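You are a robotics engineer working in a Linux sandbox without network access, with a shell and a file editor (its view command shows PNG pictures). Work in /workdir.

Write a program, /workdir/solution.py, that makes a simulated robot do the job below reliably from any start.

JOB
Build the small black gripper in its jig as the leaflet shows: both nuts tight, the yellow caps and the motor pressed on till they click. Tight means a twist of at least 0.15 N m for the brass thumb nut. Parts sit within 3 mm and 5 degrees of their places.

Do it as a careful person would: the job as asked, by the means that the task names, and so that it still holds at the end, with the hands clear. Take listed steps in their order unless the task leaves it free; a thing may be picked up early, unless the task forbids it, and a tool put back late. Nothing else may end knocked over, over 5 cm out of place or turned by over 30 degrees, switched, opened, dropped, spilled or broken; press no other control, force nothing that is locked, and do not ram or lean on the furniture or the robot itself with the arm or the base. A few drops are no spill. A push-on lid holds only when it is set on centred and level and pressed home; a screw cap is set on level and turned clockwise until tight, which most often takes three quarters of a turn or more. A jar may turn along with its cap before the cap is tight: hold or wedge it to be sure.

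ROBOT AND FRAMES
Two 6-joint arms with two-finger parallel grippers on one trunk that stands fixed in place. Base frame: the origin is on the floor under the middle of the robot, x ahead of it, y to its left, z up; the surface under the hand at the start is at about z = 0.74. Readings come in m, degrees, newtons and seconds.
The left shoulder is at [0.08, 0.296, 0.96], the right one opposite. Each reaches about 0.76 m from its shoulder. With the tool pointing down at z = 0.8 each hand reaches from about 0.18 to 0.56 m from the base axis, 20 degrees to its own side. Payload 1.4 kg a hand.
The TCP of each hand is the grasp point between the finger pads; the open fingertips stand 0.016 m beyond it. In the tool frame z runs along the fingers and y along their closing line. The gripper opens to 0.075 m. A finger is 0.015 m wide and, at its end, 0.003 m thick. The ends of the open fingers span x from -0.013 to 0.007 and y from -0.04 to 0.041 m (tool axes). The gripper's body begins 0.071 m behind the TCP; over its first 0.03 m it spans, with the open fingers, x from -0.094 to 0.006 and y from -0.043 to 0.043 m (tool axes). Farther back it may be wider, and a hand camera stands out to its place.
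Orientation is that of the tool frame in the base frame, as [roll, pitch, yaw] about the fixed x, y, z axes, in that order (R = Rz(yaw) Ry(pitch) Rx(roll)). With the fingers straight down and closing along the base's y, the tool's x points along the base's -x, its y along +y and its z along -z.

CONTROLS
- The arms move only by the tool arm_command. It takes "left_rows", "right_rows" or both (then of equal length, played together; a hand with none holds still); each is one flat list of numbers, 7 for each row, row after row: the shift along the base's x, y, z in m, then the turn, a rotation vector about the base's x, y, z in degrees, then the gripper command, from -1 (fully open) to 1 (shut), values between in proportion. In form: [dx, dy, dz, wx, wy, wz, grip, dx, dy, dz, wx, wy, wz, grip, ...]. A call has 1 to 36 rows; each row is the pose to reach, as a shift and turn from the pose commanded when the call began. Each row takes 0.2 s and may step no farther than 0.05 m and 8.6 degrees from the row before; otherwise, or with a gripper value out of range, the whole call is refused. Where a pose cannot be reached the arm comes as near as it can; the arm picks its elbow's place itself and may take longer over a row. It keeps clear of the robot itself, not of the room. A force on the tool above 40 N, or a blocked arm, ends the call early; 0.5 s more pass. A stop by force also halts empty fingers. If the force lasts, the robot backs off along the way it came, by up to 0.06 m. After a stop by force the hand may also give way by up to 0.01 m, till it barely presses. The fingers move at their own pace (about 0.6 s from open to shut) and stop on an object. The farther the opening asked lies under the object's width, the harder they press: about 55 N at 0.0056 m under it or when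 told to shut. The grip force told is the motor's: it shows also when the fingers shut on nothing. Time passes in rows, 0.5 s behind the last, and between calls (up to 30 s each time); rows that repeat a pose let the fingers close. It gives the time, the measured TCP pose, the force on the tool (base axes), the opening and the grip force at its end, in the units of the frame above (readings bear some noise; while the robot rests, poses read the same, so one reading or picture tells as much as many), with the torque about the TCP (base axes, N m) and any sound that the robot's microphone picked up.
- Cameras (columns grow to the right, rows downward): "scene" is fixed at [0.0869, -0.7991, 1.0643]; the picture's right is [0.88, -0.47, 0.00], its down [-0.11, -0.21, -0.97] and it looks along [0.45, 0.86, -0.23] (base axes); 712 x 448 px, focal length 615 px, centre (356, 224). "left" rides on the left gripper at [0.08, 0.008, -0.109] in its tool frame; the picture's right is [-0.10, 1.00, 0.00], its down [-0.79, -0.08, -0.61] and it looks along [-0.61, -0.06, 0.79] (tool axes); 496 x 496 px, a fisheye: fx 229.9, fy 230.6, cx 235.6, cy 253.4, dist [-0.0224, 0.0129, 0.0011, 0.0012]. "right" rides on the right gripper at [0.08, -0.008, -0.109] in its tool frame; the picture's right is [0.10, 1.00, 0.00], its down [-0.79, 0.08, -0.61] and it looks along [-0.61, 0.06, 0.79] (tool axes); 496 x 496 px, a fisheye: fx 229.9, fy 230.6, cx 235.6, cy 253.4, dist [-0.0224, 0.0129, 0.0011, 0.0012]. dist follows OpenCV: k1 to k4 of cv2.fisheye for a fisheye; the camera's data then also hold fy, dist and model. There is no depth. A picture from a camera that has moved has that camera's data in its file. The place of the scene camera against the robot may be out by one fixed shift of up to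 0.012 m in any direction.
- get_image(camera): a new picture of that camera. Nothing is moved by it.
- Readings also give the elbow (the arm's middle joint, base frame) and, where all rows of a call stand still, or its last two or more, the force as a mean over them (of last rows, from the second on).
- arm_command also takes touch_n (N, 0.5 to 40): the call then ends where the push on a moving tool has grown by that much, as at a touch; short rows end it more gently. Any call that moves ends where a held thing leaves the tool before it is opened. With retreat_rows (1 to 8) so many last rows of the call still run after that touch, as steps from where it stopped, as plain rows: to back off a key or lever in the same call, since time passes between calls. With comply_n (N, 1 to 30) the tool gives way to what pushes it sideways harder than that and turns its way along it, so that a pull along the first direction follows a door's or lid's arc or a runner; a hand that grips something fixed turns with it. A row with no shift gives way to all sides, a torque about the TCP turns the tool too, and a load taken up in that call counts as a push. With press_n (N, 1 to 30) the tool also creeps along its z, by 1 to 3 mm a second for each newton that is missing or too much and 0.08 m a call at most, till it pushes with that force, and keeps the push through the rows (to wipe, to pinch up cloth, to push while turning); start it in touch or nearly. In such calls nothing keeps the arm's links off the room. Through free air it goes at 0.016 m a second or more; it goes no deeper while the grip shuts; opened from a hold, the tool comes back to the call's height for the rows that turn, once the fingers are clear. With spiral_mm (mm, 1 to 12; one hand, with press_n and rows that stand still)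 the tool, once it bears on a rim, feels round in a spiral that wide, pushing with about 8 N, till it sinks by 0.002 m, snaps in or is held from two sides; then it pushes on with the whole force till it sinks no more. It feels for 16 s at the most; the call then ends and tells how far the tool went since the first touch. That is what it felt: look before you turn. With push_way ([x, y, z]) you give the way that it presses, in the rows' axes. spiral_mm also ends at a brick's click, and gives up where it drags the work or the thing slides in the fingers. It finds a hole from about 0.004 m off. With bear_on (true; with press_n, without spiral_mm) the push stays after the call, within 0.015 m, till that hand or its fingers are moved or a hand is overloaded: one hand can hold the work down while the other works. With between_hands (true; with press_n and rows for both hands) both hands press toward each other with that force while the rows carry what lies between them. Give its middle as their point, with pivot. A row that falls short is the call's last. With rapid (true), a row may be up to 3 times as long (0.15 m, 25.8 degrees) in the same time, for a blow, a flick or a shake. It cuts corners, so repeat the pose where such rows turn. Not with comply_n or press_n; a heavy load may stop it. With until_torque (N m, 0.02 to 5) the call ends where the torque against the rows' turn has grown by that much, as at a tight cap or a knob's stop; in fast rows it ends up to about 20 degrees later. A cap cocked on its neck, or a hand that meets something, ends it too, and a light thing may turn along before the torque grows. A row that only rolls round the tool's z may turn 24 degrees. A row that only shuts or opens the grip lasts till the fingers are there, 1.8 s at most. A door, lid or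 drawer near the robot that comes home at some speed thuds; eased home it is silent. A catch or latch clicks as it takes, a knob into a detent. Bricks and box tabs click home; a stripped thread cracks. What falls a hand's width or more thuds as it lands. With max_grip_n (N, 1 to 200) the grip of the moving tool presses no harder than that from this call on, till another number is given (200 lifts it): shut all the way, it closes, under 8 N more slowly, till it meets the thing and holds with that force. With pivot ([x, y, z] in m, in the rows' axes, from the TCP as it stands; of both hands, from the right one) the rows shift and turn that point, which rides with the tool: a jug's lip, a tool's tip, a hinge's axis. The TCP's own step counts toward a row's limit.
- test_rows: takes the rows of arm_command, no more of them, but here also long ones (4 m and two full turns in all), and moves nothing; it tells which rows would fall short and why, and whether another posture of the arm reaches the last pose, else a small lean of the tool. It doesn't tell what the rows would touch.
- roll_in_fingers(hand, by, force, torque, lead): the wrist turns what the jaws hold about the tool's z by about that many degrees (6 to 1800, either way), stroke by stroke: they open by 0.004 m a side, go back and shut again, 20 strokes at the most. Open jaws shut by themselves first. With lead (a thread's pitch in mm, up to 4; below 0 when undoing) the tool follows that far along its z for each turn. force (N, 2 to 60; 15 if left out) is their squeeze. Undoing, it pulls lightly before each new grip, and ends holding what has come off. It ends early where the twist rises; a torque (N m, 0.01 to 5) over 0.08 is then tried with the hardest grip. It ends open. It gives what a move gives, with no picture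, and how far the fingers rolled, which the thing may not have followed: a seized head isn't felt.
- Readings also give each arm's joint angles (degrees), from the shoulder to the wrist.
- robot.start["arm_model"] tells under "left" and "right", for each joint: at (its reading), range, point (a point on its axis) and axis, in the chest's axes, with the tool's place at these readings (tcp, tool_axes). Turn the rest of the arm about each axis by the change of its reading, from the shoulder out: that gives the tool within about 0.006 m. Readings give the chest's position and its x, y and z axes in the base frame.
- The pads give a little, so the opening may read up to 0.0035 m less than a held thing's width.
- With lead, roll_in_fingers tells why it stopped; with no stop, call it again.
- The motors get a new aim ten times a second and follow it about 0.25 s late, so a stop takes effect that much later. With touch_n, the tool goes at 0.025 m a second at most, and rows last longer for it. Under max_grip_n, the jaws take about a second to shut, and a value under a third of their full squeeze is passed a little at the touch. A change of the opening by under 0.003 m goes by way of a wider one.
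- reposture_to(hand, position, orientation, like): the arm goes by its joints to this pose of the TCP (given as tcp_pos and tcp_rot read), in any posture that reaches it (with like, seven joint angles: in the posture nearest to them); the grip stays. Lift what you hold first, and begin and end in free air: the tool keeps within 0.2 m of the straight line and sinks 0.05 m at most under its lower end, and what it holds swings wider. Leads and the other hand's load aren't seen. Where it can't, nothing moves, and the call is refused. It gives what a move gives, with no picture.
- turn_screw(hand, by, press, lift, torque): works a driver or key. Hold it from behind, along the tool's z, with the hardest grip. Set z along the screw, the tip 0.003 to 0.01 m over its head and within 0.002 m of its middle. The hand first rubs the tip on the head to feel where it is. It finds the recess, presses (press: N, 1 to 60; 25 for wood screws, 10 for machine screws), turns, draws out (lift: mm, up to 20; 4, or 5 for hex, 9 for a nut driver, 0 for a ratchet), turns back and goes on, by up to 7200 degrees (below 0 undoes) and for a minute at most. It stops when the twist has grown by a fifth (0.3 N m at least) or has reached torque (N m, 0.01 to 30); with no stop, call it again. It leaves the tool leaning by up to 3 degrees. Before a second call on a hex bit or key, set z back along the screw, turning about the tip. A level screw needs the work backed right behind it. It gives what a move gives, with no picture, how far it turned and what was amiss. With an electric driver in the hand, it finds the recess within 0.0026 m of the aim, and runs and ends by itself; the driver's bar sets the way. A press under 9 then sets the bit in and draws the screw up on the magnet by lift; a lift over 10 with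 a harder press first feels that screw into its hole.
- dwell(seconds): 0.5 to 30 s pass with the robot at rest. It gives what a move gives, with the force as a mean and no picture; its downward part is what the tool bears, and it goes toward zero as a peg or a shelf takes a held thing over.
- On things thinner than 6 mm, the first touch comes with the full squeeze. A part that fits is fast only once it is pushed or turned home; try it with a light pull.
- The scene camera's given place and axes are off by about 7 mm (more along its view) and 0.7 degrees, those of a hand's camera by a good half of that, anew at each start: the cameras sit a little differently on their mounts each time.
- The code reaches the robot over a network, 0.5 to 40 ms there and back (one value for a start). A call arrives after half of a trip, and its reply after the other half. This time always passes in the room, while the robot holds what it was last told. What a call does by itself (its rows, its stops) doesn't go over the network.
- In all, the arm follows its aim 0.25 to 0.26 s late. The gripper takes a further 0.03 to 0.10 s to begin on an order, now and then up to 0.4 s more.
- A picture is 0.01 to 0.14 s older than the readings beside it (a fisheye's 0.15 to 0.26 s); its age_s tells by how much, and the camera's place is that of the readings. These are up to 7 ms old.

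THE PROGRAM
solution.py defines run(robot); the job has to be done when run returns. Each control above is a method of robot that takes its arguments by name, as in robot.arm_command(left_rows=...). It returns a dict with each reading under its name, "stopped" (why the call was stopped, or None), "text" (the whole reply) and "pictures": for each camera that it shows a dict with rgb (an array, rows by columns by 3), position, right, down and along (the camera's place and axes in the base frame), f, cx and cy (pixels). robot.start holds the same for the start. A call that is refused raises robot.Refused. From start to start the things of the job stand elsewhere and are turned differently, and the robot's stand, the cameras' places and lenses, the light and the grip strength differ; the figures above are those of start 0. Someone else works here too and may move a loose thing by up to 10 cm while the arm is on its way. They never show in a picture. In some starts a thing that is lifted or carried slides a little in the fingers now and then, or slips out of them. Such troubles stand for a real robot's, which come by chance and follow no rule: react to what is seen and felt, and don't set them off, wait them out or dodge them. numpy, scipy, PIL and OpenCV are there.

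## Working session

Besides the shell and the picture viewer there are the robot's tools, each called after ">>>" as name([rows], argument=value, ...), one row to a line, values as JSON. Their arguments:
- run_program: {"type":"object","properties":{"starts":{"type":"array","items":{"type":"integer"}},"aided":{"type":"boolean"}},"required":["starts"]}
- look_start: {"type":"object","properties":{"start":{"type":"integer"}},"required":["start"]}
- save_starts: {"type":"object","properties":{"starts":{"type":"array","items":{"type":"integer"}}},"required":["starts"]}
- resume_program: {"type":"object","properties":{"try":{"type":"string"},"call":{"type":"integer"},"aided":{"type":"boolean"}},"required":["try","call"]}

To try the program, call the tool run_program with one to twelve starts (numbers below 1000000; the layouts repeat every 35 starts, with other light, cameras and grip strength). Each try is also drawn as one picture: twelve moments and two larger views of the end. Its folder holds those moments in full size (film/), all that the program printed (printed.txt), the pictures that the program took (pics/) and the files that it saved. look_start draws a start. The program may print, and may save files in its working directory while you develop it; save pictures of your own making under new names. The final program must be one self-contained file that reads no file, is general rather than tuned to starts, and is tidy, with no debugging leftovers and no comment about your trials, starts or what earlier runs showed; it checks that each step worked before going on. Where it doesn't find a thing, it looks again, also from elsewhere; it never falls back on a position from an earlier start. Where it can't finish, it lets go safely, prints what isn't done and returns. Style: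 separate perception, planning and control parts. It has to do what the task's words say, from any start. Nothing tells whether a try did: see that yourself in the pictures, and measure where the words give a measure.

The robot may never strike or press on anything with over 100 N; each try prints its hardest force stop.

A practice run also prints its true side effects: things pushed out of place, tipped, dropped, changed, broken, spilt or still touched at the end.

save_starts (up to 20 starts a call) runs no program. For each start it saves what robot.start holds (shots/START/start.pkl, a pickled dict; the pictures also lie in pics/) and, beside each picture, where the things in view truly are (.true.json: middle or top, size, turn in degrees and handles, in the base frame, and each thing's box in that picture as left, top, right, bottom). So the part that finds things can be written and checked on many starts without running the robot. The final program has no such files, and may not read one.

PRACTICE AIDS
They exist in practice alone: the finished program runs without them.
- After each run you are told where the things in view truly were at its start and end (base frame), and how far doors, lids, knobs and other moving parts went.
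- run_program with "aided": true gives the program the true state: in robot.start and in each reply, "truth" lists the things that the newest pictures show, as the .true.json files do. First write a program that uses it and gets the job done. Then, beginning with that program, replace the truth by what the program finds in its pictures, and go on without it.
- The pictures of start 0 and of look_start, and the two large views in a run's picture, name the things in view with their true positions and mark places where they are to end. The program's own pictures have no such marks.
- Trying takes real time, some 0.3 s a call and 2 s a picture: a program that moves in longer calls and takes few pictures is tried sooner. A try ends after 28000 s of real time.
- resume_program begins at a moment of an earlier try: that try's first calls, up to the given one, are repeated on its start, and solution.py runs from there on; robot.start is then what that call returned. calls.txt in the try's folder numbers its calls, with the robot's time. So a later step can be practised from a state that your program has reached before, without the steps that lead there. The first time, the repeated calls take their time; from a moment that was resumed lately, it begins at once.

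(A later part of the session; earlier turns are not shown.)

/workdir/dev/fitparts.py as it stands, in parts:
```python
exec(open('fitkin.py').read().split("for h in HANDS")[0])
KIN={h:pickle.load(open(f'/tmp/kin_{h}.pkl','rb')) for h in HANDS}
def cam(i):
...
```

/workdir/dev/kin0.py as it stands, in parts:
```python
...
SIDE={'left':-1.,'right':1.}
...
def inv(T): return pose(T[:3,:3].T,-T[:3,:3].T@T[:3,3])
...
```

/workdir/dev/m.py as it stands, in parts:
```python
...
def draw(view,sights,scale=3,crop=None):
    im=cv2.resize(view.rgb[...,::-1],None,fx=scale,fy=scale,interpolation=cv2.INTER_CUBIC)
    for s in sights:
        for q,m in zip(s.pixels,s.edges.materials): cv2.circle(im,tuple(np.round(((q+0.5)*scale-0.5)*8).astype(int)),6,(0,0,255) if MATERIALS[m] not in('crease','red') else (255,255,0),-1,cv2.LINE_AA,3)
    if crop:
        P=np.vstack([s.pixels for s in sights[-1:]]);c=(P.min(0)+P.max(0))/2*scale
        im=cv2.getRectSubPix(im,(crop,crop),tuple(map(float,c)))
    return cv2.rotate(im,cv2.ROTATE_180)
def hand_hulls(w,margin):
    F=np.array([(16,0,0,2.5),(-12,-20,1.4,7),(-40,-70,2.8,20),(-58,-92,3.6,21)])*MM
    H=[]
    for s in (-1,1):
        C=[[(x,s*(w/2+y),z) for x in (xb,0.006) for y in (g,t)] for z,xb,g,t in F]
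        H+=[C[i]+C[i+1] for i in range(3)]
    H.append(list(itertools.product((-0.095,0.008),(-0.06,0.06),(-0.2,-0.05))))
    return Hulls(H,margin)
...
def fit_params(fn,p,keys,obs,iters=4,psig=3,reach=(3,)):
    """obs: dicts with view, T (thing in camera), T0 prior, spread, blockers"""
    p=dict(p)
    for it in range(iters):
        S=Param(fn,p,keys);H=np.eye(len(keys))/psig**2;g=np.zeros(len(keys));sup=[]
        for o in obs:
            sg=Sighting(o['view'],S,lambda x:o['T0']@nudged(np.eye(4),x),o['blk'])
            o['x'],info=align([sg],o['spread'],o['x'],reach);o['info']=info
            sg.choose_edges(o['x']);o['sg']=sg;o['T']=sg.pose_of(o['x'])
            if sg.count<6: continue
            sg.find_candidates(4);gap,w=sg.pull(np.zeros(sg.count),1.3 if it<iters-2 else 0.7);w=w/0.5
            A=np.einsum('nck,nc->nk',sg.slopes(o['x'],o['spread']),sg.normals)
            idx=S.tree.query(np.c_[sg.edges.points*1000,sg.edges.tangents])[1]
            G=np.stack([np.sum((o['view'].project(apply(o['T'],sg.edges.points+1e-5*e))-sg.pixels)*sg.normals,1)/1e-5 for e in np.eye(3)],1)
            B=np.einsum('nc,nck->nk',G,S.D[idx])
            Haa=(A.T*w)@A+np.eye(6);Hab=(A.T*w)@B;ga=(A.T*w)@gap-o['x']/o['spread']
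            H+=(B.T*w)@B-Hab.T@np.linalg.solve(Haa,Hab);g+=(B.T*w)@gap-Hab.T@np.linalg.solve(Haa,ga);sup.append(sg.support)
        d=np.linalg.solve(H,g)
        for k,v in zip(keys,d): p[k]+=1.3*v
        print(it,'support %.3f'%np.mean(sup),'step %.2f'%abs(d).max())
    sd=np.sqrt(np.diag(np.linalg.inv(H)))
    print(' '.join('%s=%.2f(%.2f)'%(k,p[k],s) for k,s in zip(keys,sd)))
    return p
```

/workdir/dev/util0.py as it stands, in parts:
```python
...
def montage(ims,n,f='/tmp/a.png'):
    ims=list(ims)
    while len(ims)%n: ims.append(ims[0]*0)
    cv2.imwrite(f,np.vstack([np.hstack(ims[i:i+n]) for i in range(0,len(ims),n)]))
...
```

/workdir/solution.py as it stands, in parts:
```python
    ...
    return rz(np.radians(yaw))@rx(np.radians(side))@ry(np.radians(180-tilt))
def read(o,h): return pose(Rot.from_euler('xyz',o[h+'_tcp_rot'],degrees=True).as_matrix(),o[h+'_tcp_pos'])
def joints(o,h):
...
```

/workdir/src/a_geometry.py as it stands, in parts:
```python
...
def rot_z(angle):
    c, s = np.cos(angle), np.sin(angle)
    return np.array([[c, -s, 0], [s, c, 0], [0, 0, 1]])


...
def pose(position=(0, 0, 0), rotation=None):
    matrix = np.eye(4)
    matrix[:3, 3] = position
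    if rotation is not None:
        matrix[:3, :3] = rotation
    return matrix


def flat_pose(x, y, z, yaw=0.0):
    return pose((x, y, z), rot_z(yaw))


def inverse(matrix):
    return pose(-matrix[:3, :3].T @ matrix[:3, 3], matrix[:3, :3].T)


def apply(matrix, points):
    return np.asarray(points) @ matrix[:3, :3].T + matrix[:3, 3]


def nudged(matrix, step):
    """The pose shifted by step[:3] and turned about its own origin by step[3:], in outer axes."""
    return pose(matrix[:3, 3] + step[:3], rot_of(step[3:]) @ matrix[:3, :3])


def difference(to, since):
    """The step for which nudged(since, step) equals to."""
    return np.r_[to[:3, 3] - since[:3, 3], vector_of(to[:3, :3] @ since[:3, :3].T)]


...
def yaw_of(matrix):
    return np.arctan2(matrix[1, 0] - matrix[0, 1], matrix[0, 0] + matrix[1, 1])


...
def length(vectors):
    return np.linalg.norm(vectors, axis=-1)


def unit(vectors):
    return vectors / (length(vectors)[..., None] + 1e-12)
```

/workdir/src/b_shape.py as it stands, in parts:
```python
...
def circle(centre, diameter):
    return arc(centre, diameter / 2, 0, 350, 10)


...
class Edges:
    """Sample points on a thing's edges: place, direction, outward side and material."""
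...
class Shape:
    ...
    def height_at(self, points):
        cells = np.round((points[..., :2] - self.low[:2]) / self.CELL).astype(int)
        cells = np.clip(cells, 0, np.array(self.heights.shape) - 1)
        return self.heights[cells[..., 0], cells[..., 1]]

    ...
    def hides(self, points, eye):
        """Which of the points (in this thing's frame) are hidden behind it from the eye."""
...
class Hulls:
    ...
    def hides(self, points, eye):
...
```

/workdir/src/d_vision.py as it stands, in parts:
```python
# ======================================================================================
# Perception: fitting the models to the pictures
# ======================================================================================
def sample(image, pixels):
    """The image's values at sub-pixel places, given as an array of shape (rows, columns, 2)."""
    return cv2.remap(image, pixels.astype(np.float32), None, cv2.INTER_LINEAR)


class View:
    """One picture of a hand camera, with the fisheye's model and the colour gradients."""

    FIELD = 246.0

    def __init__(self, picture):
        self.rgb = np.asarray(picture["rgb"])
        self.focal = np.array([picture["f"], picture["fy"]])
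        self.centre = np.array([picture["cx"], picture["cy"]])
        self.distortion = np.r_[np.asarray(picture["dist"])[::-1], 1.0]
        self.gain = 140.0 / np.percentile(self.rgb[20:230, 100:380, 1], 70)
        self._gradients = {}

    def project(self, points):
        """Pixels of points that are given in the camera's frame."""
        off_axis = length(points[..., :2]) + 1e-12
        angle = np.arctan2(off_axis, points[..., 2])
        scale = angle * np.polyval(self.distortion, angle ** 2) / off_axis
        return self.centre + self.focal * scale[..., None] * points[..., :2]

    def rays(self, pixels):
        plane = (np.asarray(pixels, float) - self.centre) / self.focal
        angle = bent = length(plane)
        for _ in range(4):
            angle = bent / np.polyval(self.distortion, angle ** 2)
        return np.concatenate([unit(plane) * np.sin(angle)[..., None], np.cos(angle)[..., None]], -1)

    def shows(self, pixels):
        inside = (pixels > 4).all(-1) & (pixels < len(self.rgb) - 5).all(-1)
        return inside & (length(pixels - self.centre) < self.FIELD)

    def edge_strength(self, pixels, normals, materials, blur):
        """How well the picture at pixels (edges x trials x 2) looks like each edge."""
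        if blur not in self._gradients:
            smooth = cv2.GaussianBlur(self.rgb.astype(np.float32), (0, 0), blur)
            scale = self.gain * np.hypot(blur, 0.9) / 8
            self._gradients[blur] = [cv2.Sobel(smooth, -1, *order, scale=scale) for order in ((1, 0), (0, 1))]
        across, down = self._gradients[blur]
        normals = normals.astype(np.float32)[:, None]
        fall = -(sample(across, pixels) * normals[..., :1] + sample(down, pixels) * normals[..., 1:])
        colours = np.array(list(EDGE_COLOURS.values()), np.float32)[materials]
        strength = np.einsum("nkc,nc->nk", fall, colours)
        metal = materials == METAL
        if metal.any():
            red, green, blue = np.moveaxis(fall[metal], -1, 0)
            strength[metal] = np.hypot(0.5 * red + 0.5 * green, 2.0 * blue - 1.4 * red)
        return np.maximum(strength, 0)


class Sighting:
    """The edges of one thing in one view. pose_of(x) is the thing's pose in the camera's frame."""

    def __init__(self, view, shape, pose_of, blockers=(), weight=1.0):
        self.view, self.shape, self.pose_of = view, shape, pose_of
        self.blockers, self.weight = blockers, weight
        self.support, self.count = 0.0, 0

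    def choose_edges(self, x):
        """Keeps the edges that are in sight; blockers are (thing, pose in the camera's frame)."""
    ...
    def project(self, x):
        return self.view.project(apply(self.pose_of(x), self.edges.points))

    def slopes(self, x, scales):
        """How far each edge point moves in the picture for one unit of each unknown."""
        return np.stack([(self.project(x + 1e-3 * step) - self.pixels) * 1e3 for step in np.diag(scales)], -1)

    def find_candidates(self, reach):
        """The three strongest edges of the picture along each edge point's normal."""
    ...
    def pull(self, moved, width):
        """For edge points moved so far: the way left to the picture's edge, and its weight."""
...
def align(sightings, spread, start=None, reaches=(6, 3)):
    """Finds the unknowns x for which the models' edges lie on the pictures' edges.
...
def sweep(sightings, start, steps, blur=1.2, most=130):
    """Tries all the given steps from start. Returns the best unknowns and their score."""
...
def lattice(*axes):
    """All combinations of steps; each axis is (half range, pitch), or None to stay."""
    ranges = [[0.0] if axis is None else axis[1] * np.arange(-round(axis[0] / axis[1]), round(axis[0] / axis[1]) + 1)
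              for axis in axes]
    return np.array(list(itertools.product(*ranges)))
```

```bash
cd /workdir && head -14 runs/007_start0/printed.txt | cut -c1-170
```

```text
one before [ 0.75 -0.33  6.69] [0.69 0.34 1.22] after [ 0.26 -0.39  3.39] [0.7  0.33 1.36] diff [0.71 0.22 0.73]
hold before [0.08 0.2  5.5 ] [0.76 0.33 1.19] after [0.21 0.31 3.04] [0.51 0.31 0.88] diff [0.91 0.23 1.17]
slow before [0.64 0.64 6.21] [0.52 0.44 0.8 ] after [0.51 0.4  3.29] [0.25 0.34 0.69] diff [0.47 0.38 0.98]
touch before [0.8  0.12 5.85] [0.5  0.37 0.93] after [0.74 0.38 3.3 ] [0.45 0.46 0.85] diff [0.53 0.53 0.92]
rapid before [0.94 0.26 6.21] [0.78 0.68 1.12] after [0.46 0.36 3.34] [0.5  0.42 0.87] diff [0.59 0.78 0.88]
comply before [0.16 0.14 6.93] [0.89 0.52 0.84] after [-0.22  0.2   3.84] [1.1  0.49 1.29] diff [0.58 0.74 1.11]
tiny [[-1.7 -1.7 -1.7 -1.7 -1.7 -1.7 -1.7 -1.7 -1.7 -1.8 -1.8 -1.8]
 [ 0.6  0.7  0.7  0.7  0.7  0.7  0.7  0.7  0.7  0.6  0.6  0.6]
 [ 4.6  4.7  4.7  4.6  4.6  4.6  4.6  4.6  4.6  4.6  4.6  4.5]]
small [[-1.8 -1.8 -1.8 -1.8 -2.1 -1.8 -1.8 -1.8 -1.6 -1.6 -1.6 -1.6]
 [ 0.6  0.6  0.6  0.3  1.3  0.3  0.3  0.3  0.6  0.2  0.5  0.5]
 [ 4.5  4.5  4.5  4.6  4.1  4.4  4.4  4.4  4.5  4.7  4.4  4.4]]
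start [-1.2 -1.9  7.1] [-179.8, 28.0, -170.0] [-0.6, -0.3, 1.3] 129.0 None ["right joints allow a turn about the tool's z of: [120.0, -110.0]"]
5 [-0.5 -1.9 -6.7] [-179.7, 28.1, -170.0] [-2.4, 0.2, 5.7] 131.9 None ["right joints allow a turn about the tool's z of: [120.0, -110.0]"]
```

```bash
cd /workdir/dev && cat > /tmp/v.py <<'E'
import sys;sys.path.insert(0,'/workdir/dev')
from util0 import *
L=pickle.load(open('/workdir/runs/003_start9/log.pkl','rb'))['log']
g=lambda im:(255*(im/255.)**0.5).astype('u1')
ims=[]
for h in SIDE:
    m=np.mean([l['pic']['rgb'][...,::-1] for l in L if l['hand']==h and l['tag']!='grip'],0)
    ims.append(g(cv2.resize(m[215:385,70:390],None,fx=4,fy=4,interpolation=cv2.INTER_CUBIC).clip(0,255)))
montage(ims[:1],1)
E
python /tmp/v.py
```

```text
(no output)
```

View /tmp/a.png

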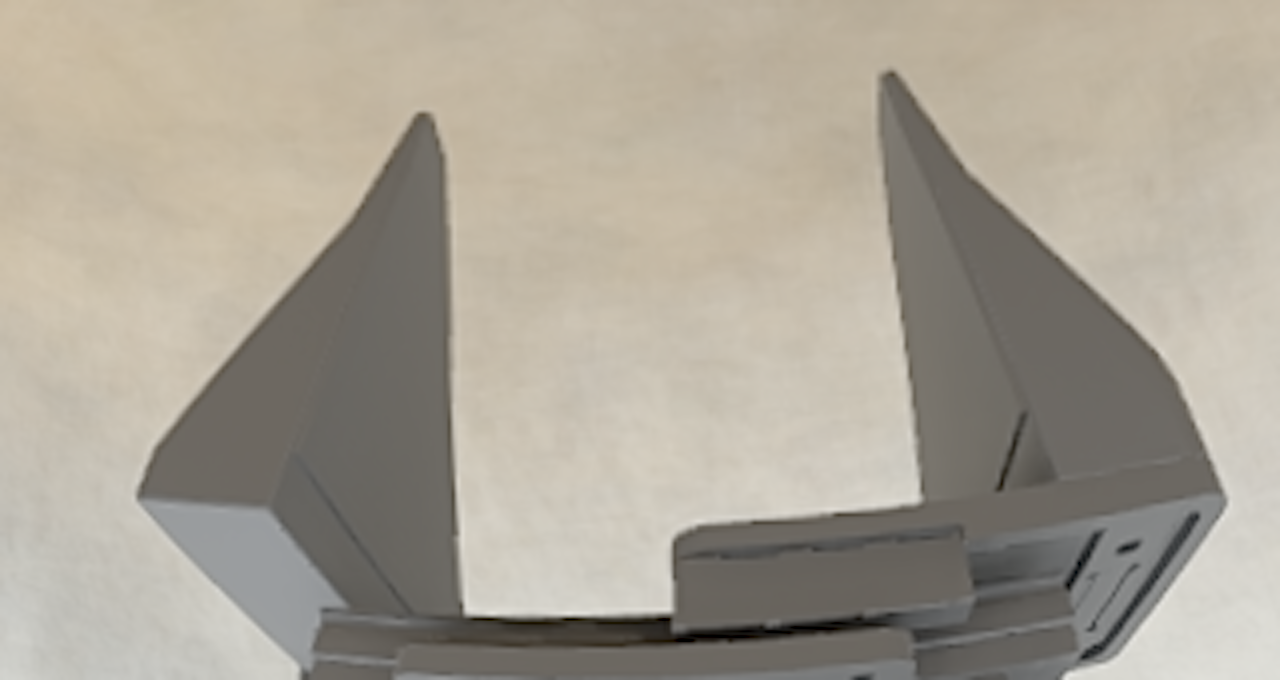

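```bash
cd /workdir/dev && cat > fitfing.py <<'E'
from m import *
np.set_printoptions(precision=2,suppress=True,linewidth=200)
L=pickle.load(open('/workdir/runs/003_start9/log.pkl','rb'))['log']
U=np.r_[[MM]*3,[DEG]*3]
def mount(h):
    s=OUTWARD[h];R=np.array([[-.0972*s,-.7869,-.6094],[.9953,-.0768*s,-.0595*s],[0,-.6123,.7906]]);u,_,v=np.linalg.svd(R)
    return pose((0.0802,0.008*s,-0.1095),u@v)
V0=np.array([(6,22,-58),(6,21,-46),(6,19.5,-39),(6,7.2,-13),(6,2.8,15),(4,2.2,16),(2,0.3,15.8),(-4,0,9),(-20,1.4,-12),(-70,2.8,-40)],float)
class Wire:
    def __init__(s,V,w):
        P=[];T=[];O=[];W=[]
        for sg in (1,-1):
            for i in range(len(V)-1 if w>0.05 else 5):
                n=max(2,round(length(V0[i+1]-V0[i])/1.5))
                for t in (np.arange(n)+.5)/n:
                    S=np.array([1,sg,1]);P.append((V[i]*(1-t)+V[i+1]*t+[0,w*500,0])*S*MM);T.append(unit(V[i+1]-V[i])*S)
                    O.append([0,sg,0] if i<4 else [0,sg,1] if i==4 else [0,0,1] if i==5 else [0,-sg,0]);ww=np.zeros((len(V),3));ww[i]=(1-t)*S;ww[i+1]=t*S;W.append(ww)
        s.e=Edges(np.array(P),np.array(T),np.array(O,float),np.zeros(len(P),int));s.W=np.array(W)
    def edges_from(s,eye): return s.e
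G=[]
for h in HANDS:
    G.append((h,[(View(l['pic']),l['read'][h+'_gripper_width']) for l in L if l['hand']==h and l['tag']=='grip'],np.zeros(6)))
    print([w for _,w in G[-1][1]])
for n in range(20):
    s=pickle.load(open(f'/workdir/shots/{n}/start.pkl','rb'))
    for h in HANDS: G.append((h,[(View(s['pictures'][h]),s[h+'_gripper_width'])],np.zeros(6)))
V=V0.copy();sp=np.r_[[4*MM]*3,[.4*DEG]*3]
sig=np.full(V.shape,2.);sig[:5,0]=0.05;sig[5,2]=0.05;sig[6:8,1]=0.3;sig[[0,-1],2]=0.05;sig[8:,1]=0.3
for it in range(10):
    H=np.diag(1/sig.ravel()**2);g=-H@(V-V0).ravel();sup=[]
    for h,views,x in G:
        M=mount(h);S=[Sighting(v,Wire(V,w),lambda x:inverse(nudged(M,x))) for v,w in views]
        if it==0: x[:]=sweep(S[:1],x,lattice(*[(.012,.002)]*3,None,None,None),2)[0]
        x[:],info=align(S,sp,x,(8,5,3) if it==0 else (3,));As=[];Bs=[];gs=[];ws=[]
        for sg in S:
            sg.choose_edges(x);sg.find_candidates(5);gap,w=sg.pull(np.zeros(sg.count),2 if it<4 else 0.8)
            A=np.einsum('nck,nc->nk',sg.slopes(x,sp),sg.normals);T=sg.pose_of(x)
            D=np.stack([np.sum((sg.view.project(apply(T,sg.edges.points+1e-5*e))-sg.pixels)*sg.normals,1)/1e-2 for e in np.eye(3)],1)
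            As.append(A);Bs.append((sg.shape.W*D[:,None]).reshape(len(D),-1));gs.append(gap);ws.append(w*(3 if len(S)>1 else 0.5));sup.append(sg.support)
        A,B,gap,w=map(np.concatenate,(As,Bs,gs,ws))
        Haa=(A.T*w)@A+np.eye(6);Hab=(A.T*w)@B;ga=(A.T*w)@gap-x/sp
        H+=(B.T*w)@B-Hab.T@np.linalg.solve(Haa,Hab);g+=(B.T*w)@gap-Hab.T@np.linalg.solve(Haa,ga)
    V+=np.linalg.solve(H+0.3*np.eye(len(H)),g).reshape(-1,3);print(it,np.mean(sup).round(3),np.min(sup).round(3))
print(V.T);X=np.array([x/U for _,_,x in G]);print(X[:4],X[2::2].mean(0),X[3::2].mean(0),X.std(0),np.sqrt(np.diag(np.linalg.inv(info)))/U)
for h in HANDS: print(pickle.load(open(f'/tmp/kin_{h}.pkl','rb'))[0][12:18])
h,views,x=G[0];M=mount(h);ims=[]
for v,w in views[::2]:
    sg=Sighting(v,Wire(V,w),lambda x:inverse(nudged(M,x)));sg.choose_edges(x);ims.append(draw(v,[sg],3)[330:830,300:1250])
montage(ims[::2],1)
for h in HANDS:
  M=mount(h);X=np.array([align([Sighting(View(l['pic']),Wire(V,l['read'][h+'_gripper_width']),lambda x:inverse(nudged(M,x)))],sp,G[HANDS.index(h)][2])[0]/U for l in L if l['hand']==h and l['tag']!='grip']);print(X.mean(0),X.std(0),np.std([l['read'][h+'_gripper_width'] for l in L if l['hand']==h and l['tag']!='grip']))
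E
python fitfing.py
```

```text
[0.0751, 0.0529, 0.03, 0.0111, 0.0]
[0.0751, 0.0529, 0.03, 0.0111, 0.0]
0 0.669 0.544
1 0.83 0.704
2 0.862 0.752
3 0.876 0.762
4 0.797 0.377
5 0.802 0.385
6 0.804 0.381
7 0.805 0.382
8 0.806 0.384
9 0.807 0.386
[[  6.04   6.     6.     5.98   5.98   4.63   4.79  -5.49 -23.78 -58.83]
 [ 23.69  22.55  18.07   6.99   2.47   2.92   0.11  -0.57   0.18   3.17]
 [-58.   -50.62 -39.61 -12.87  12.52  16.    15.59  13.41  -5.25 -40.01]]
[[ 5.99  1.87 -0.59 -0.13  0.57  0.16]
 [-4.52  2.36  6.36 -0.35  0.3  -0.25]
 [-3.23  0.5   3.3  -0.07 -0.07  0.22]
 [ 6.07 -0.51 -6.16 -0.27 -0.06 -0.31]] [-1.99  0.53  0.18  0.1   0.07  0.03] [-0.36 -1.07  0.51 -0.42  0.12 -0.22] [3.85 2.35 3.97 0.34 0.23 0.26] [0.25 0.67 0.36 0.14 0.18 0.24]
[ 7.63  1.48 -1.09 -0.26  0.22 -0.03]
[-2.15  3.15  6.13 -0.07 -0.17 -0.12]
[ 6.5   2.17 -0.76 -0.09  0.43  0.24] [0.13 0.26 0.19 0.08 0.07 0.06] 0.0
[-3.98  2.04  6.3  -0.4   0.11 -0.34] [0.21 0.25 0.13 0.08 0.12 0.06] 1.3877787807814457e-17
```

View /tmp/a.png

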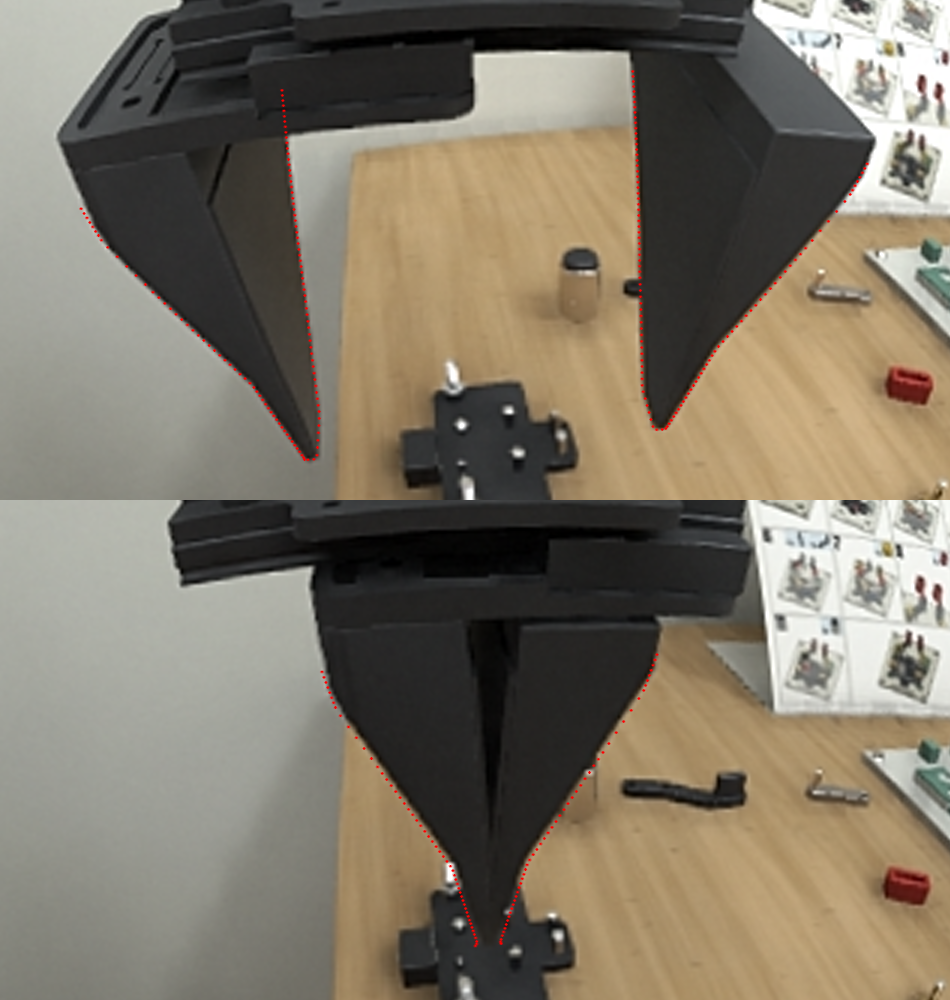

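```bash
cd /workdir/dev && sed -i "s/l\['tag'\]=='grip'\],np.zeros(6)/l['tag']=='grip'][:4],np.zeros(6)/; s/^V0=.*/V0=np.array([(7,22,-58),(7,21.5,-47),(7,15,-32),(7,7,-13),(7,2.5,12.5),(5.6,2.5,16),(5.6,0.1,15.6),(-4.5,0,13),(-22,0.5,-5),(-45,2.2,-27)],float)/" fitfing.py && python fitfing.py | tail -12
```

```text
9 0.872 0.722
[[  7.04   6.99   6.98   6.99   6.99   6.6    6.73  -3.58 -20.04 -43.58]
 [ 24.74  23.26  15.87   7.61   3.12   2.63   0.08  -0.24   0.29   2.2 ]
 [-58.   -49.75 -31.78 -11.97  13.24  16.    14.87  14.01  -2.4  -27.  ]]
[[ 8.41  2.3  -1.2  -0.05  0.52  0.25]
 [-2.16  2.25  5.82 -0.37  0.22 -0.25]
 [-1.12  0.82  2.65 -0.01 -0.1   0.3 ]
 [ 8.26 -0.44 -6.68 -0.25 -0.08 -0.26]] [ 0.12  0.89 -0.46  0.15  0.04  0.13] [ 1.78 -1.18 -0.08 -0.42  0.09 -0.23] [3.91 2.53 3.98 0.35 0.22 0.27] [0.27 0.88 0.36 0.17 0.18 0.31]
[ 7.63  1.48 -1.09 -0.26  0.22 -0.03]
[-2.15  3.15  6.13 -0.07 -0.17 -0.12]
[ 8.72  2.43 -1.24 -0.04  0.4   0.29] [0.1  0.2  0.15 0.06 0.05 0.06] 0.0
[-1.88  2.05  5.71 -0.38  0.1  -0.32] [0.18 0.24 0.11 0.07 0.1  0.06] 1.3877787807814457e-17
```

View /tmp/a.png

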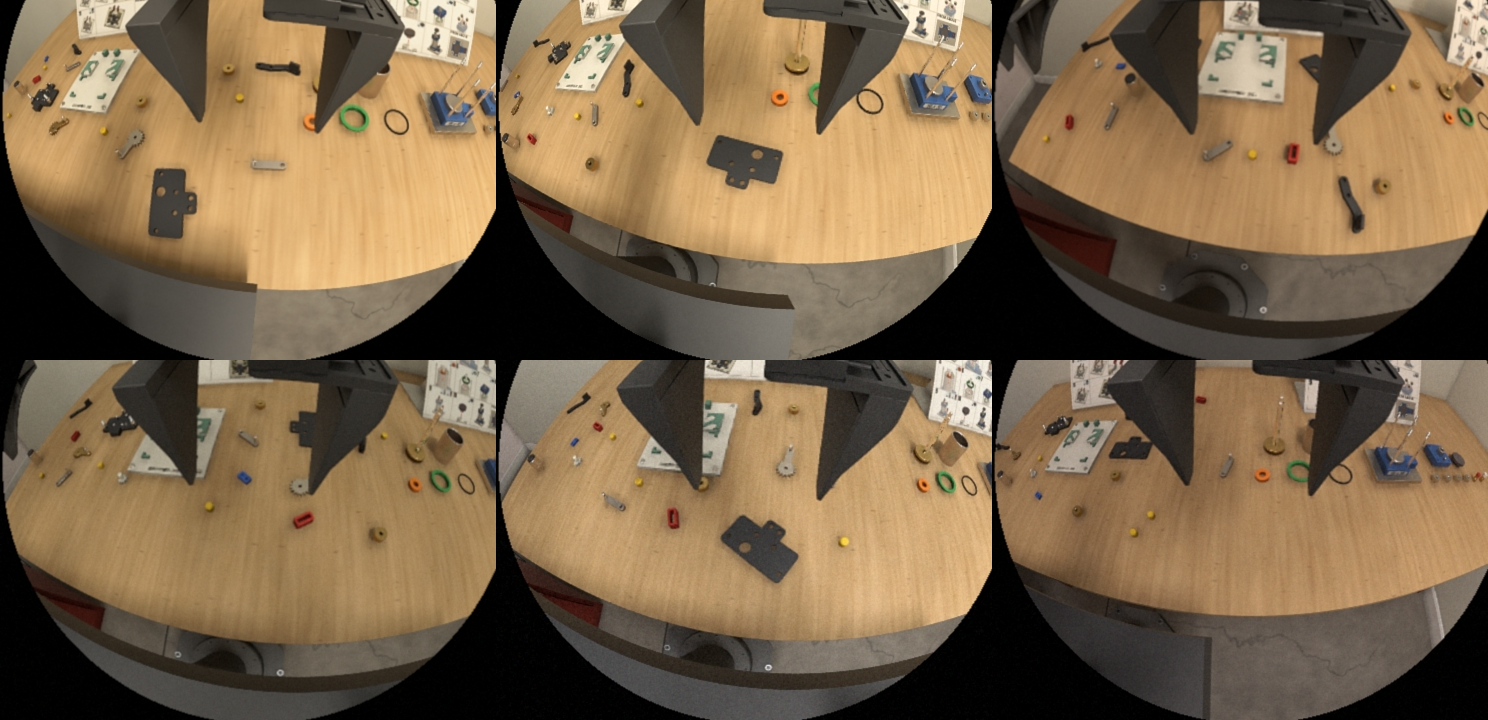

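```bash
cd /workdir && python - <<'E'
import re
s=open('src/d_vision.py').read()
a=s.index('class View:');b=s.index('    def project(self, points):')
s=s[:a]+'''class View:
    """One picture of a hand's camera, with the fisheye's model and the state of the arm."""

    FIELD = 246.0

    def __init__(self, picture, arm, joints, trend, opening):
        self.rgb = np.asarray(picture["rgb"])
        self.focal = np.array([picture["f"], picture["fy"]])
        self.centre = np.array([picture["cx"], picture["cy"]])
        self.distortion = np.r_[np.asarray(picture["dist"])[::-1], 1.0]
        self.gain = 140.0 / max(np.percentile(self.rgb[20:230:2, 100:380:2, 1], 75), 70)
        self.arm, self.joints, self.trend, self.opening = arm, joints, trend, opening
        self.camera = self.reckoned_camera()

    def reckoned_camera(self, errors=None):
        return self.arm.tool(self.joints, self.trend, errors) @ self.arm.mount(errors)

    def own_hand(self, margin=1.5 * MM):
        """The hand that carries the camera, as a blocker."""
        return hand_hulls(round(self.opening / MM), margin), inverse(self.arm.mount())

    def pixels_of(self, points):
        return self.project(apply(inverse(self.camera), points))

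    def free_pixels(self):
        """A mask of the pixels that show the room rather than the hand or the lens's rim."""
        grid = np.dstack(np.meshgrid(*[np.arange(1.5, len(self.rgb), 4)] * 2))
        hand, mount = hand_hulls(round(self.opening / MM), 4 * MM), self.arm.mount()
        hidden = hand.hides(apply(mount, self.rays(grid.reshape(-1, 2))), mount[:3, 3]).reshape(grid.shape[:2])
        return cv2.resize((self.shows(grid) & ~hidden).astype(np.uint8), self.rgb.shape[:2])

'''+s[b:]
a=s.index('        if blur not in self._gradients');b=s.index('        normals = normals.astype')
s=s[:a]+'        across, down = gradients(self, blur)\n'+s[b:]
s=s.replace('class Sighting:','''@functools.lru_cache(maxsize=7)
def gradients(view, blur):
    smooth = cv2.GaussianBlur(view.rgb[:400].astype(np.float32), (0, 0), blur)
    scale = view.gain * np.hypot(blur, 0.9) / 8
    return [cv2.Sobel(smooth, -1, *order, scale=scale) for order in ((1, 0), (0, 1))]


class Sighting:''')
s=s.replace("inside = (pixels > 4).all(-1) & (pixels < len(self.rgb) - 5).all(-1)","inside = (pixels > 4).all(-1) & (pixels < (self.rgb.shape[1] - 5, self.USEFUL_ROWS - 5)).all(-1)").replace("    FIELD = 246.0\n","    FIELD = 246.0\n    USEFUL_ROWS = 400\n").replace("view.rgb[:400]","view.rgb[:view.USEFUL_ROWS]")
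open('src/d_vision.py','w').write(s)
E
cat > src/e_calibrate.py <<'E'
# ======================================================================================
# Perception: the jig, and the arms' errors measured against it
# ======================================================================================

ARM_SCATTER = np.r_[[0.6 * MM] * 3, [0.15 * DEG] * 3]


class Grid:
    """Square cells over the table; rows run along the base's x and columns along its y."""

    def __init__(self, low, high, cell):
        self.low, self.cell = np.asarray(low, float), cell
        axes = [np.arange(start, end, cell) for start, end in zip(low, high)]
        self.places = np.dstack(np.meshgrid(*axes, indexing="ij"))
        self.shape = self.places.shape[:2]

    def points(self, height):
        return np.dstack([self.places, np.full(self.shape, TABLE + height)])

    def cells(self, points):
        cells = np.clip(np.round((points[..., :2] - self.low) / self.cell).astype(int), 0, np.array(self.shape) - 1)
        return cells[..., 0], cells[..., 1]


def jig_pattern(yaw, cell):
    """The jig from above: where it is green, and where its white plate shows."""
    patch = Grid((-0.14, -0.14), (0.1401, 0.1401), cell)
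    heights = JIG.height_at(patch.points(0) @ rot_z(yaw))
    return cv2.GaussianBlur(np.dstack([heights > MM, heights > -MM]).astype(np.float32), (0, 0), 1.2)


def spot_jig(view):
    """The jig's rough pose in the view's camera, found by its colours."""
    grid = Grid((0.15, -0.45), (0.9, 0.45), 4 * MM)
    pixels = view.pixels_of(grid.points(JIG_PLATE))
    red, green, blue = np.moveaxis(np.log(sample(view.rgb, pixels) + 12.0), -1, 0)
    seen = sample(view.free_pixels(), pixels) > 0
    if seen.mean() < 0.1:
        return None
    greenness, paleness = (shade - np.median(shade[seen]) for shade in (green - red, blue))
    colours = np.dstack([(greenness > 0.4) & (abs(blue - green + 0.2) < 0.22), (paleness > 0.25) | (greenness > 0.4)])
    colours = (colours & seen[..., None]).astype(np.float32)
    matches = []
    for yaw in np.arange(0, 360, 10) * DEG:
        pattern = jig_pattern(yaw, grid.cell)
        pattern = (pattern - pattern.mean((0, 1))) * np.float32([4, 1])
        _, score, _, (column, row) = cv2.minMaxLoc(cv2.matchTemplate(colours, pattern, cv2.TM_CCORR))
        matches.append((score, *(grid.places[row, column] + 0.14), yaw))
    _, x, y, yaw = max(matches)
    return inverse(view.camera) @ flat_pose(x, y, TABLE + JIG_PLATE, yaw)


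def measure_jig(view, guess, rough):
    """The jig's pose in the camera and the information about it, or None if it does not fit."""
    sighting = Sighting(view, JIG, lambda x: guess @ nudged(np.eye(4), x), [view.own_hand(4 * MM)])
    span = 12 * MM if rough else 8 * MM
    steps = lattice((span, 2 * MM), (span, 2 * MM), (span, span), None, None, (4 * DEG, 2 * DEG) if rough else None)
    start, _ = sweep([sighting], np.zeros(6), steps, 2.0 if rough else 1.2)
    x, information = align([sighting], [15 * MM] * 3 + [4 * DEG] * 3, start, (12, 8, 5, 3) if rough else (5, 3))
    if sighting.count < 200 or sighting.support < 0.5:
        return None
    return view, sighting.pose_of(x), information


def measure_mount(arm, views):
    """Finds how the camera sits on the hand from the open fingers' outline; returns its covariance."""
    fingers, spread = OpenFingers(), arm.ERROR_SPREAD[6:12]
    sightings = [Sighting(view, fingers, lambda x: inverse(nudged(arm.drawn_mount, x))) for view in views]
    start, _ = sweep(sightings, np.zeros(6), lattice(*[(12 * MM, 2 * MM)] * 3, None, None, None), 2.0)
    arm.errors[6:12], information = align(sightings, spread, start, (8, 5, 3))
    return np.linalg.inv(information / len(views) + np.diag(spread ** -2)) + np.diag((spread / 8) ** 2)


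def whitener(covariance):
    return np.linalg.inv(np.linalg.cholesky(covariance))


def fit_arm_errors(arms, mounts, measurements, jig):
    """Fits both arms' errors and the jig's place to the measurements; returns the jig's pose."""
    size = len(Arm.ERROR_SPREAD)
    spread = np.r_[0.05, 0.05, 10 * DEG, Arm.ERROR_SPREAD, Arm.ERROR_SPREAD]
    columns = {hand: np.r_[:3, 3 + i * size:3 + (i + 1) * size] for i, hand in enumerate(HANDS)}

    def misfit(view, seen, values, shift=np.zeros(6)):
        place = nudged(jig, np.r_[values[:2], 0, 0, 0, values[2]])
        return difference(inverse(seen) @ inverse(nudged(view.reckoned_camera(values[3:]), shift)) @ place, np.eye(4))

    x = np.r_[0, 0, 0, arms["left"].errors, arms["right"].errors]
    for tolerance in (100, 30, 10, 5, 5):
        normal, gradient = np.eye(len(x)), -x / spread
        for hand, (mount, covariance) in mounts.items():
            own = columns[hand][9:15]
            slopes = whitener(covariance) * spread[own]
            normal[np.ix_(own, own)] += slopes.T @ slopes
            gradient[own] += slopes.T @ whitener(covariance) @ (mount - x[own])
        for view, seen, information in measurements:
            own = columns[view.arm.hand]
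            gap = misfit(view, seen, x[own])
            slopes = np.array([misfit(view, seen, x[own] + step) - gap for step in np.diag(spread[own] / 100)]).T * 100
            scatter = np.array([misfit(view, seen, x[own], step) - gap for step in np.diag(ARM_SCATTER)]).T
            weights = whitener(8 * np.linalg.inv(information) + scatter @ scatter.T)
            weights /= np.hypot(1, length(weights @ gap) / tolerance)
            normal[np.ix_(own, own)] += (weights @ slopes).T @ weights @ slopes
            gradient[own] -= (weights @ slopes).T @ weights @ gap
        x += spread * np.linalg.solve(normal, gradient)
    for hand, arm in arms.items():
        arm.errors = x[columns[hand][3:]]
    return nudged(jig, np.r_[x[:2], 0, 0, 0, x[2]])


def calibrate(arms, views, jig=None):
    """Finds the jig and the arms' errors from the views. Returns None if the jig is not seen."""
    mounts = {}
    for hand, arm in arms.items():
        covariance = measure_mount(arm, [view for view in views if view.arm is arm][-6:])
        mounts[hand] = arm.errors[6:12].copy(), covariance
    for rough in (True, False) if jig is None else (False,):
        measurements = []
        for view in views:
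            view.camera = view.reckoned_camera()
            guess = spot_jig(view) if rough else inverse(view.camera) @ jig
            measurements += [] if guess is None else filter(None, [measure_jig(view, guess, rough)])
        if len({view.arm.hand for view, _, _ in measurements}) < 2:
            return None
        if rough:
            places = np.array([view.camera @ seen for view, seen, _ in measurements])
            typical = min(places, key=lambda place: abs(places - place).sum())
            jig = flat_pose(*typical[:2, 3], TABLE + JIG_PLATE, yaw_of(typical))
        jig = fit_arm_errors(arms, mounts, measurements, jig)
    for view in views:
        view.camera = view.reckoned_camera()
    return jig


E
cat > src/m_rig.py <<'E'
# ======================================================================================
# Control: moving the arms
# ======================================================================================


class Setback(Exception):
    """A step did not work out this time."""


class Rig:
    """The robot's two arms, driven in true poses."""

    ROW_SHIFT, ROW_TURN = 0.04, 7.5 * DEG

    def __init__(self, robot):
        self.robot, self.reading = robot, robot.start
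        self.arms = {hand: Arm(hand, robot.start["chest position"]) for hand in HANDS}
        self.aim = {hand: self._read_pose(hand) for hand in HANDS}
        self.joints = {hand: self.arms[hand].backward(self.aim[hand]) for hand in HANDS}
        self.trend = {hand: np.zeros(6) for hand in HANDS}
        self.grip = {hand: FULL_OPENING for hand in HANDS}
        self.heard = ""

    def _read_pose(self, hand):
        turn = Rotation.from_euler("xyz", self.reading[hand + "_tcp_rot"], degrees=True)
        return pose(self.reading[hand + "_tcp_pos"], turn.as_matrix())

    def tool(self, hand):
        return self.arms[hand].tool(self.joints[hand], self.trend[hand])

    def opening(self, hand):
        return self.reading[hand + "_gripper_width"]

    def force(self, hand):
        return np.array(self.reading.get(hand + "_mean force", self.reading[hand + "_wrist_force"]))

    def look(self, hand):
        picture = self.robot.get_image(camera=hand)["pictures"][hand]
        return View(picture, self.arms[hand], self.joints[hand], self.trend[hand], self.opening(hand))

    def play(self, routes, **options):
        """Sends routes of motor angles, one row each. Returns False if the robot cut them short."""
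        count = max(len(route) for route in routes.values())
        for first in range(0, count, 36):
            rows, aims = {}, {}
            for hand, route in routes.items():
                poses = [self.arms[hand].forward(route[min(i, len(route) - 1)]) for i in range(first, min(first + 36, count))]
                steps = np.array([difference(aim, self.aim[hand]) for aim in poses]) / (1, 1, 1, DEG, DEG, DEG)
                grips = np.full(len(poses), 1 - 2 * self.grip[hand] / FULL_OPENING)
                rows[hand + "_rows"], aims[hand] = np.c_[steps.round(7), grips].ravel().tolist(), poses[-1]
            self.reading = self.robot.arm_command(**rows, **options)
            for hand, arm in self.arms.items():
                joints = arm.backward(self._read_pose(hand))
                self.trend[hand] = np.clip(self.trend[hand] + (joints - self.joints[hand]) / (0.25 * DEG), -1, 1)
                self.joints[hand] = joints
            if self.reading["stopped"] or "out of reach" in self.reading["text"]:
                self.aim.update({hand: self._read_pose(hand) for hand in routes})
                return False
            self.aim.update(aims)
        return True

    def paced(self, hand, waypoints, speed=1.0):
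        """Rows that run through the motor angles from the present aim, easing in and out."""
        arm = self.arms[hand]
        corners = [arm.backward(self.aim[hand])] + list(waypoints)
        path = np.vstack([np.linspace(start, end, int(abs(end - start).max() / (3 * DEG)) + 2)[:-1]
                          for start, end in zip(corners, corners[1:])] + [corners[-1]])
        poses = [arm.forward(joints) for joints in path]
        steps = np.array([difference(after, before) for before, after in zip(poses, poses[1:])])
        times = np.maximum(length(steps[:, :3]) / self.ROW_SHIFT, length(steps[:, 3:]) / self.ROW_TURN) / speed
        times = np.r_[0, np.cumsum(times + 1e-9)]
        rates = np.r_[0.5, np.ones(max(0, int(np.ceil(times[-1] - 1.3)))), 0.6, 0.2] if times[-1] > 0.4 else np.ones(1)
        moments = np.cumsum(rates) / rates.sum() * times[-1]
        return np.stack([np.interp(moments, times, angles) for angles in path.T], 1)

    def follow(self, waypoints, speed=1.0, rest=1):
        """Moves each hand through its true poses and lets it come to rest."""
        routes = {hand: self.paced(hand, self.arms[hand].joints_for(np.array(poses)), speed)
                  for hand, poses in waypoints.items()}
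        if not self.play({hand: np.vstack([route] + [route[-1]] * rest) for hand, route in routes.items()}):
            raise Setback("a move was cut short")


E
cat > dev/harness.py <<'E'

# ---- development harness (not part of the final program) ----
import pickle as _pk, time as _time, os as _os
np.set_printoptions(precision=2, suppress=True, linewidth=220)
class _Rec:
    def __init__(s, robot):
        s._r = robot; s.start = robot.start; s.Refused = robot.Refused; s.n = 0
        s._f = open('calls.pkl', 'wb'); _pk.dump(('start', {}, robot.start), s._f)
    def __getattr__(s, name):
        if name.startswith('_'): raise AttributeError(name)
        def call(**k):
            o = getattr(s._r, name)(**k); s.n += 1
            _pk.dump((name, k, o), s._f); s._f.flush()
            if name != 'get_image':
                extra = [l for l in o['text'].split('\n') if not l.startswith(('left_', 'right_', 'chest', 'time', 'stops so far')) and 'joints allow' not in l]
                if extra: print('   [%d t=%.0f]' % (s.n, o['time_s']), ' | '.join(extra)[:300])
            return o
        return call
_run = run
def run(robot):
    t = _time.time(); _run(_Rec(robot)); print('real %.0f cpu %.0f' % (_time.time() - t, _time.process_time()))
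E
cat > dev/build.py <<'E'
import glob,sys
s=''.join(open(f).read() for f in sorted(glob.glob('/workdir/src/*.py'),key=lambda f:f.replace('c_arm','c_u')))
for extra in sys.argv[1:]: s+=open(f'/workdir/dev/{extra}.py').read()
open('/workdir/solution.py','w').write(s.rstrip()+'\n')
E
cat > dev/load.py <<'E'
import glob,pickle,sys,time
for _f in sorted(glob.glob('/workdir/src/*.py'),key=lambda f:f.replace('c_arm','c_u')): exec(compile(open(_f).read(),_f,'exec'))
np.set_printoptions(precision=2,suppress=True,linewidth=220)
U=np.r_[[MM]*3,[DEG]*3]
def calls(run):
    f=open(glob.glob(f'/workdir/runs/{run}/calls.pkl')[0],'rb')
    while True:
        try: yield pickle.load(f)
        except EOFError: return
def montage(ims,n,f='/tmp/a.png'):
    ims=list(ims)
    while len(ims)%n: ims.append(ims[0]*0)
    cv2.imwrite(f,np.vstack([np.hstack(ims[i:i+n]) for i in range(0,len(ims),n)]))
def draw(view,sights,scale=3,crop=None,centre=None,gamma=1):
    im=cv2.resize(view.rgb[...,::-1],None,fx=scale,fy=scale,interpolation=cv2.INTER_CUBIC)
    if gamma!=1: im=(255*(im/255.)**gamma).astype('u1')
    for s in sights:
        for q,m in zip(s.pixels,s.edges.materials): cv2.circle(im,tuple(np.round(((q+0.5)*scale-0.5)*8).astype(int)),5,(0,0,255) if MATERIALS[m] not in('crease','red') else (255,255,0),-1,cv2.LINE_AA,3)
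    if crop:
        if centre is None: P=sights[-1].pixels;centre=(P.min(0)+P.max(0))/2
        im=cv2.getRectSubPix(im,(crop,crop),tuple(map(float,np.array(centre)*scale)))
    return cv2.rotate(im,cv2.ROTATE_180)
class Fake:
    """ideal robot, for checking moves"""
    class Refused(Exception): pass
    def __init__(s,n=0):
        s.start=pickle.load(open(f'/workdir/shots/{n}/start.pkl','rb'));s.o=dict(s.start,stopped=None,text='');s.t=0
    def get_image(s,camera): return s.start
    def arm_command(s,**k):
        for h in HANDS:
            if h+'_rows' in k:
                r=np.array(k[h+'_rows']).reshape(-1,7);assert np.isfinite(r).all();d=np.diff(np.vstack([np.zeros(7),r]),axis=0);assert length(d[:,:3]).max()<0.05
                s.o[h+'_tcp_pos']=s.o[h+'_tcp_pos']+r[-1,:3];s.o[h+'_tcp_rot']=(Rotation.from_rotvec(r[-1,3:6],degrees=True)*Rotation.from_euler('xyz',s.o[h+'_tcp_rot'],degrees=True)).as_euler('xyz',degrees=True)
        s.t+=0.5+0.2*len(r);return s.o
E
cat > dev/x_survey.py <<'E'
def survey_poses(arms):
    stations = [(0.27, 40, 12), (0.27, 0, 12), (0.27, -40, 12), (0.46, -30, 20), (0.48, 0, 22), (0.46, 30, 20)]
    return [{hand: arm.station(bearing * DEG, reach, 0.215, tilt * DEG) for hand, arm in arms.items()}
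            for reach, bearing, tilt in stations]

def calibration_poses(arm, jig):
    middle = apply(jig, JIG.middle); poses = []
    for turn, tilt, roll in ((0, 35, 0), (-45, 22, 15), (-60, 15, -15), (0, 10, 0), (60, 15, 15), (45, 22, -15)):
        heading = arm.bearing(middle) + turn * DEG * OUTWARD[arm.hand]
        rotation = tool_rotation(heading, tilt * DEG, roll * DEG * OUTWARD[arm.hand])
        best = None
        for offset in lattice((0.12, 0.02), (0.12, 0.02), (0.02, 0.02)) + (0, 0, 0.12):
            tool = pose(jig[:3, 3] + offset, rotation)
            if offset[0] > 0.07: continue
            ray = apply(inverse(tool @ arm.mount()), middle)
            cost = length(unit(ray) - unit(np.array([0, -0.5, 0.85]))) + 2 * length(ray)
            if (best is None or cost < best[0]) and arm.leeway(tool) > 4 * DEG: best = cost, tool
        poses.append(best[1])
    return poses

def run(robot):
    cv2.setNumThreads(1)
    rig = Rig(robot); views = []
    for poses in survey_poses(rig.arms):
        rig.follow({h: [p] for h, p in poses.items()})
        views += [rig.look(h) for h in HANDS]
    jig = calibrate(rig.arms, views)
    print(jig[:3, 3] * 1000, yaw_of(jig) / DEG, [a.errors[:6] / DEG for a in rig.arms.values()])
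    for h, arm in rig.arms.items():
        o = OTHER[h]
        rig.follow({o: [rig.arms[o].station(15 * DEG * OUTWARD[o], 0.27, 0.215, 12 * DEG)]})
        for p in calibration_poses(arm, jig):
            rig.follow({h: [p]}); views.append(rig.look(h))
    jig = calibrate(rig.arms, views, jig)
    print(jig[:3, 3] * 1000, yaw_of(jig) / DEG, [a.errors[:6] / DEG for a in rig.arms.values()])
E
cd dev && cat > /tmp/t.py <<'E'
exec(open('/workdir/dev/load.py').read());exec(open('/workdir/dev/x_survey.py').read())
f=Fake();rig=Rig(f);print(rig.arms['left'].drawn_mount*1000,rig.joints['left']/DEG,rig.joints['right']/DEG)
for P in survey_poses(rig.arms): print([round(rig.arms[h].leeway(p)/DEG) for h,p in P.items()],end=' ');rig.follow({h:[p] for h,p in P.items()})
for h,arm in rig.arms.items():
    for p in calibration_poses(arm,flat_pose(0.58,-0.1,0.75,-np.pi/2)): rig.follow({h:[p]})
print(f.t)
for n in range(20):
    rig=Rig(Fake(n));out=[]
    for h in HANDS:
        t=time.time();v=rig.look(h);measure_mount(v.arm,[v]);v.camera=v.reckoned_camera();g=spot_jig(v);m=measure_jig(v,g,True);G=v.camera@g
        out.append('%s %s %.0f -> %s %.1fs'%(h,(G[:2,3]*1000).round(),yaw_of(G)/DEG,m and (difference(v.camera@m[1],G)/U).round(),time.time()-t))
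    print(n,*out)
E
python /tmp/t.py
```

```text
[[ -97.24 -786.84 -609.45   80.2 ]
 [ 995.26  -76.87  -59.54    8.  ]
 [   0.   -612.36  790.58 -109.5 ]
 [   0.      0.      0.   1000.  ]] [-12.23   8.29  90.04  81.73  -0.29 -12.23] [34.51 21.91 82.47 75.73  0.17 34.31]
[27, 27] [27, 27] [27, 27] [26, 26] [26, 26] [26, 26] Traceback (most recent call last):
  File "/tmp/t.py", line 5, in <module>
    for p in calibration_poses(arm,flat_pose(0.58,-0.1,0.75,-np.pi/2)): rig.follow({h:[p]})
             ~~~~~~~~~~~~~~~~~^^^^^^^^^^^^^^^^^^^^^^^^^^^^^^^^^^^^^^^^
  File "<string>", line 18, in calibration_poses
TypeError: 'NoneType' object is not subscriptable
```

```bash
cd /workdir/dev && sed -i 's/lattice((0.12, 0.02), (0.12, 0.02), (0.02, 0.02))/lattice((0.21, 0.03), (0.21, 0.03), (0.02, 0.02))/' x_survey.py && python /tmp/t.py | tail -21
```

```text
[27, 27] [27, 27] [27, 27] [26, 26] [26, 26] [26, 26] 44.60000000000001
0 left [474. -26.] 10 -> None 0.2s right [474. -10.] -90 -> [ 8.  3.  0.  1. -1.  3.] 0.2s
1 left [458. -14.] 80 -> None 0.2s right [462. -22.] -90 -> [14. 12. -9. -1. -0.  1.] 0.2s
2 left [458.  70.] 10 -> None 0.2s right [582.  86.] 90 -> None 0.2s
3 left [470. -38.] -110 -> None 0.2s right [482.  10.] 180 -> None 0.2s
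4 left [458.  78.] -90 -> [ 18. -10. -10.  -0.   1.  -1.] 0.2s right [458.  78.] -90 -> [ 13.  18. -11.  -0.   2.  -0.] 0.2s
5 left [530.  86.] 0 -> None 0.2s right [506.  46.] -10 -> None 0.2s
6 left [ 534. -110.] -120 -> None 0.2s right [514. -58.] -170 -> None 0.2s
7 left [434.  90.] -20 -> None 0.2s right [458.  86.] -90 -> [ 9. 12. -9.  1.  4.  0.] 0.2s
8 left [522.  90.] 0 -> None 0.2s right [522.  82.] 180 -> None 0.2s
9 left [ 554. -126.] -90 -> [ 4. -4.  0. -1.  2.  4.] 0.2s right [758. 306.] -40 -> None 0.2s
10 left [502. -30.] -10 -> None 0.2s right [502. -26.] -90 -> [ 21.  16. -16.  -1.  -0.   2.] 0.2s
11 left [482. -14.] 0 -> None 0.2s right [478. -26.] -90 -> [ 9.  5.  0.  1.  0. -3.] 0.2s
12 left [506.  62.] 170 -> None 0.2s right [506.  22.] -10 -> None 0.2s
13 left [534.  10.] 90 -> None 0.2s right [466.  18.] -90 -> [ 14.  15. -12.   2.   4.   4.] 0.2s
14 left [490.  -2.] 90 -> None 0.2s right [486. -18.] -90 -> [11.  6. -7.  0. -0. -2.] 0.2s
15 left [506. -54.] -10 -> None 0.2s right [502. -30.] -90 -> [ 26.  22. -20.  -1.   1.   0.] 0.2s
16 left [494.  38.] -90 -> [ 16.  -6. -16.  -1.   5.  -1.] 0.2s right [502.   2.] -90 -> [ 26.  29. -18.  -2.   0.   0.] 0.2s
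17 left [526.   6.] 10 -> None 0.2s right [498.  38.] -80 -> [11. 12. -9. -0.  0. -7.] 0.2s
18 left [478.  42.] -90 -> [11. -4. -8. -0. -0.  2.] 0.2s right [474.  34.] -90 -> [ 8.  5. -3. -1. -2.  1.] 0.2s
19 left [506. -50.] -90 -> [ 23. -26. -16.  -0.   3.   0.] 0.2s right [534. -70.] -80 -> [-1. 18.  4.  2. -0. -9.] 0.2s
```

```bash
cd /workdir && python dev/build.py x_survey harness
```

```text
(no output)
```

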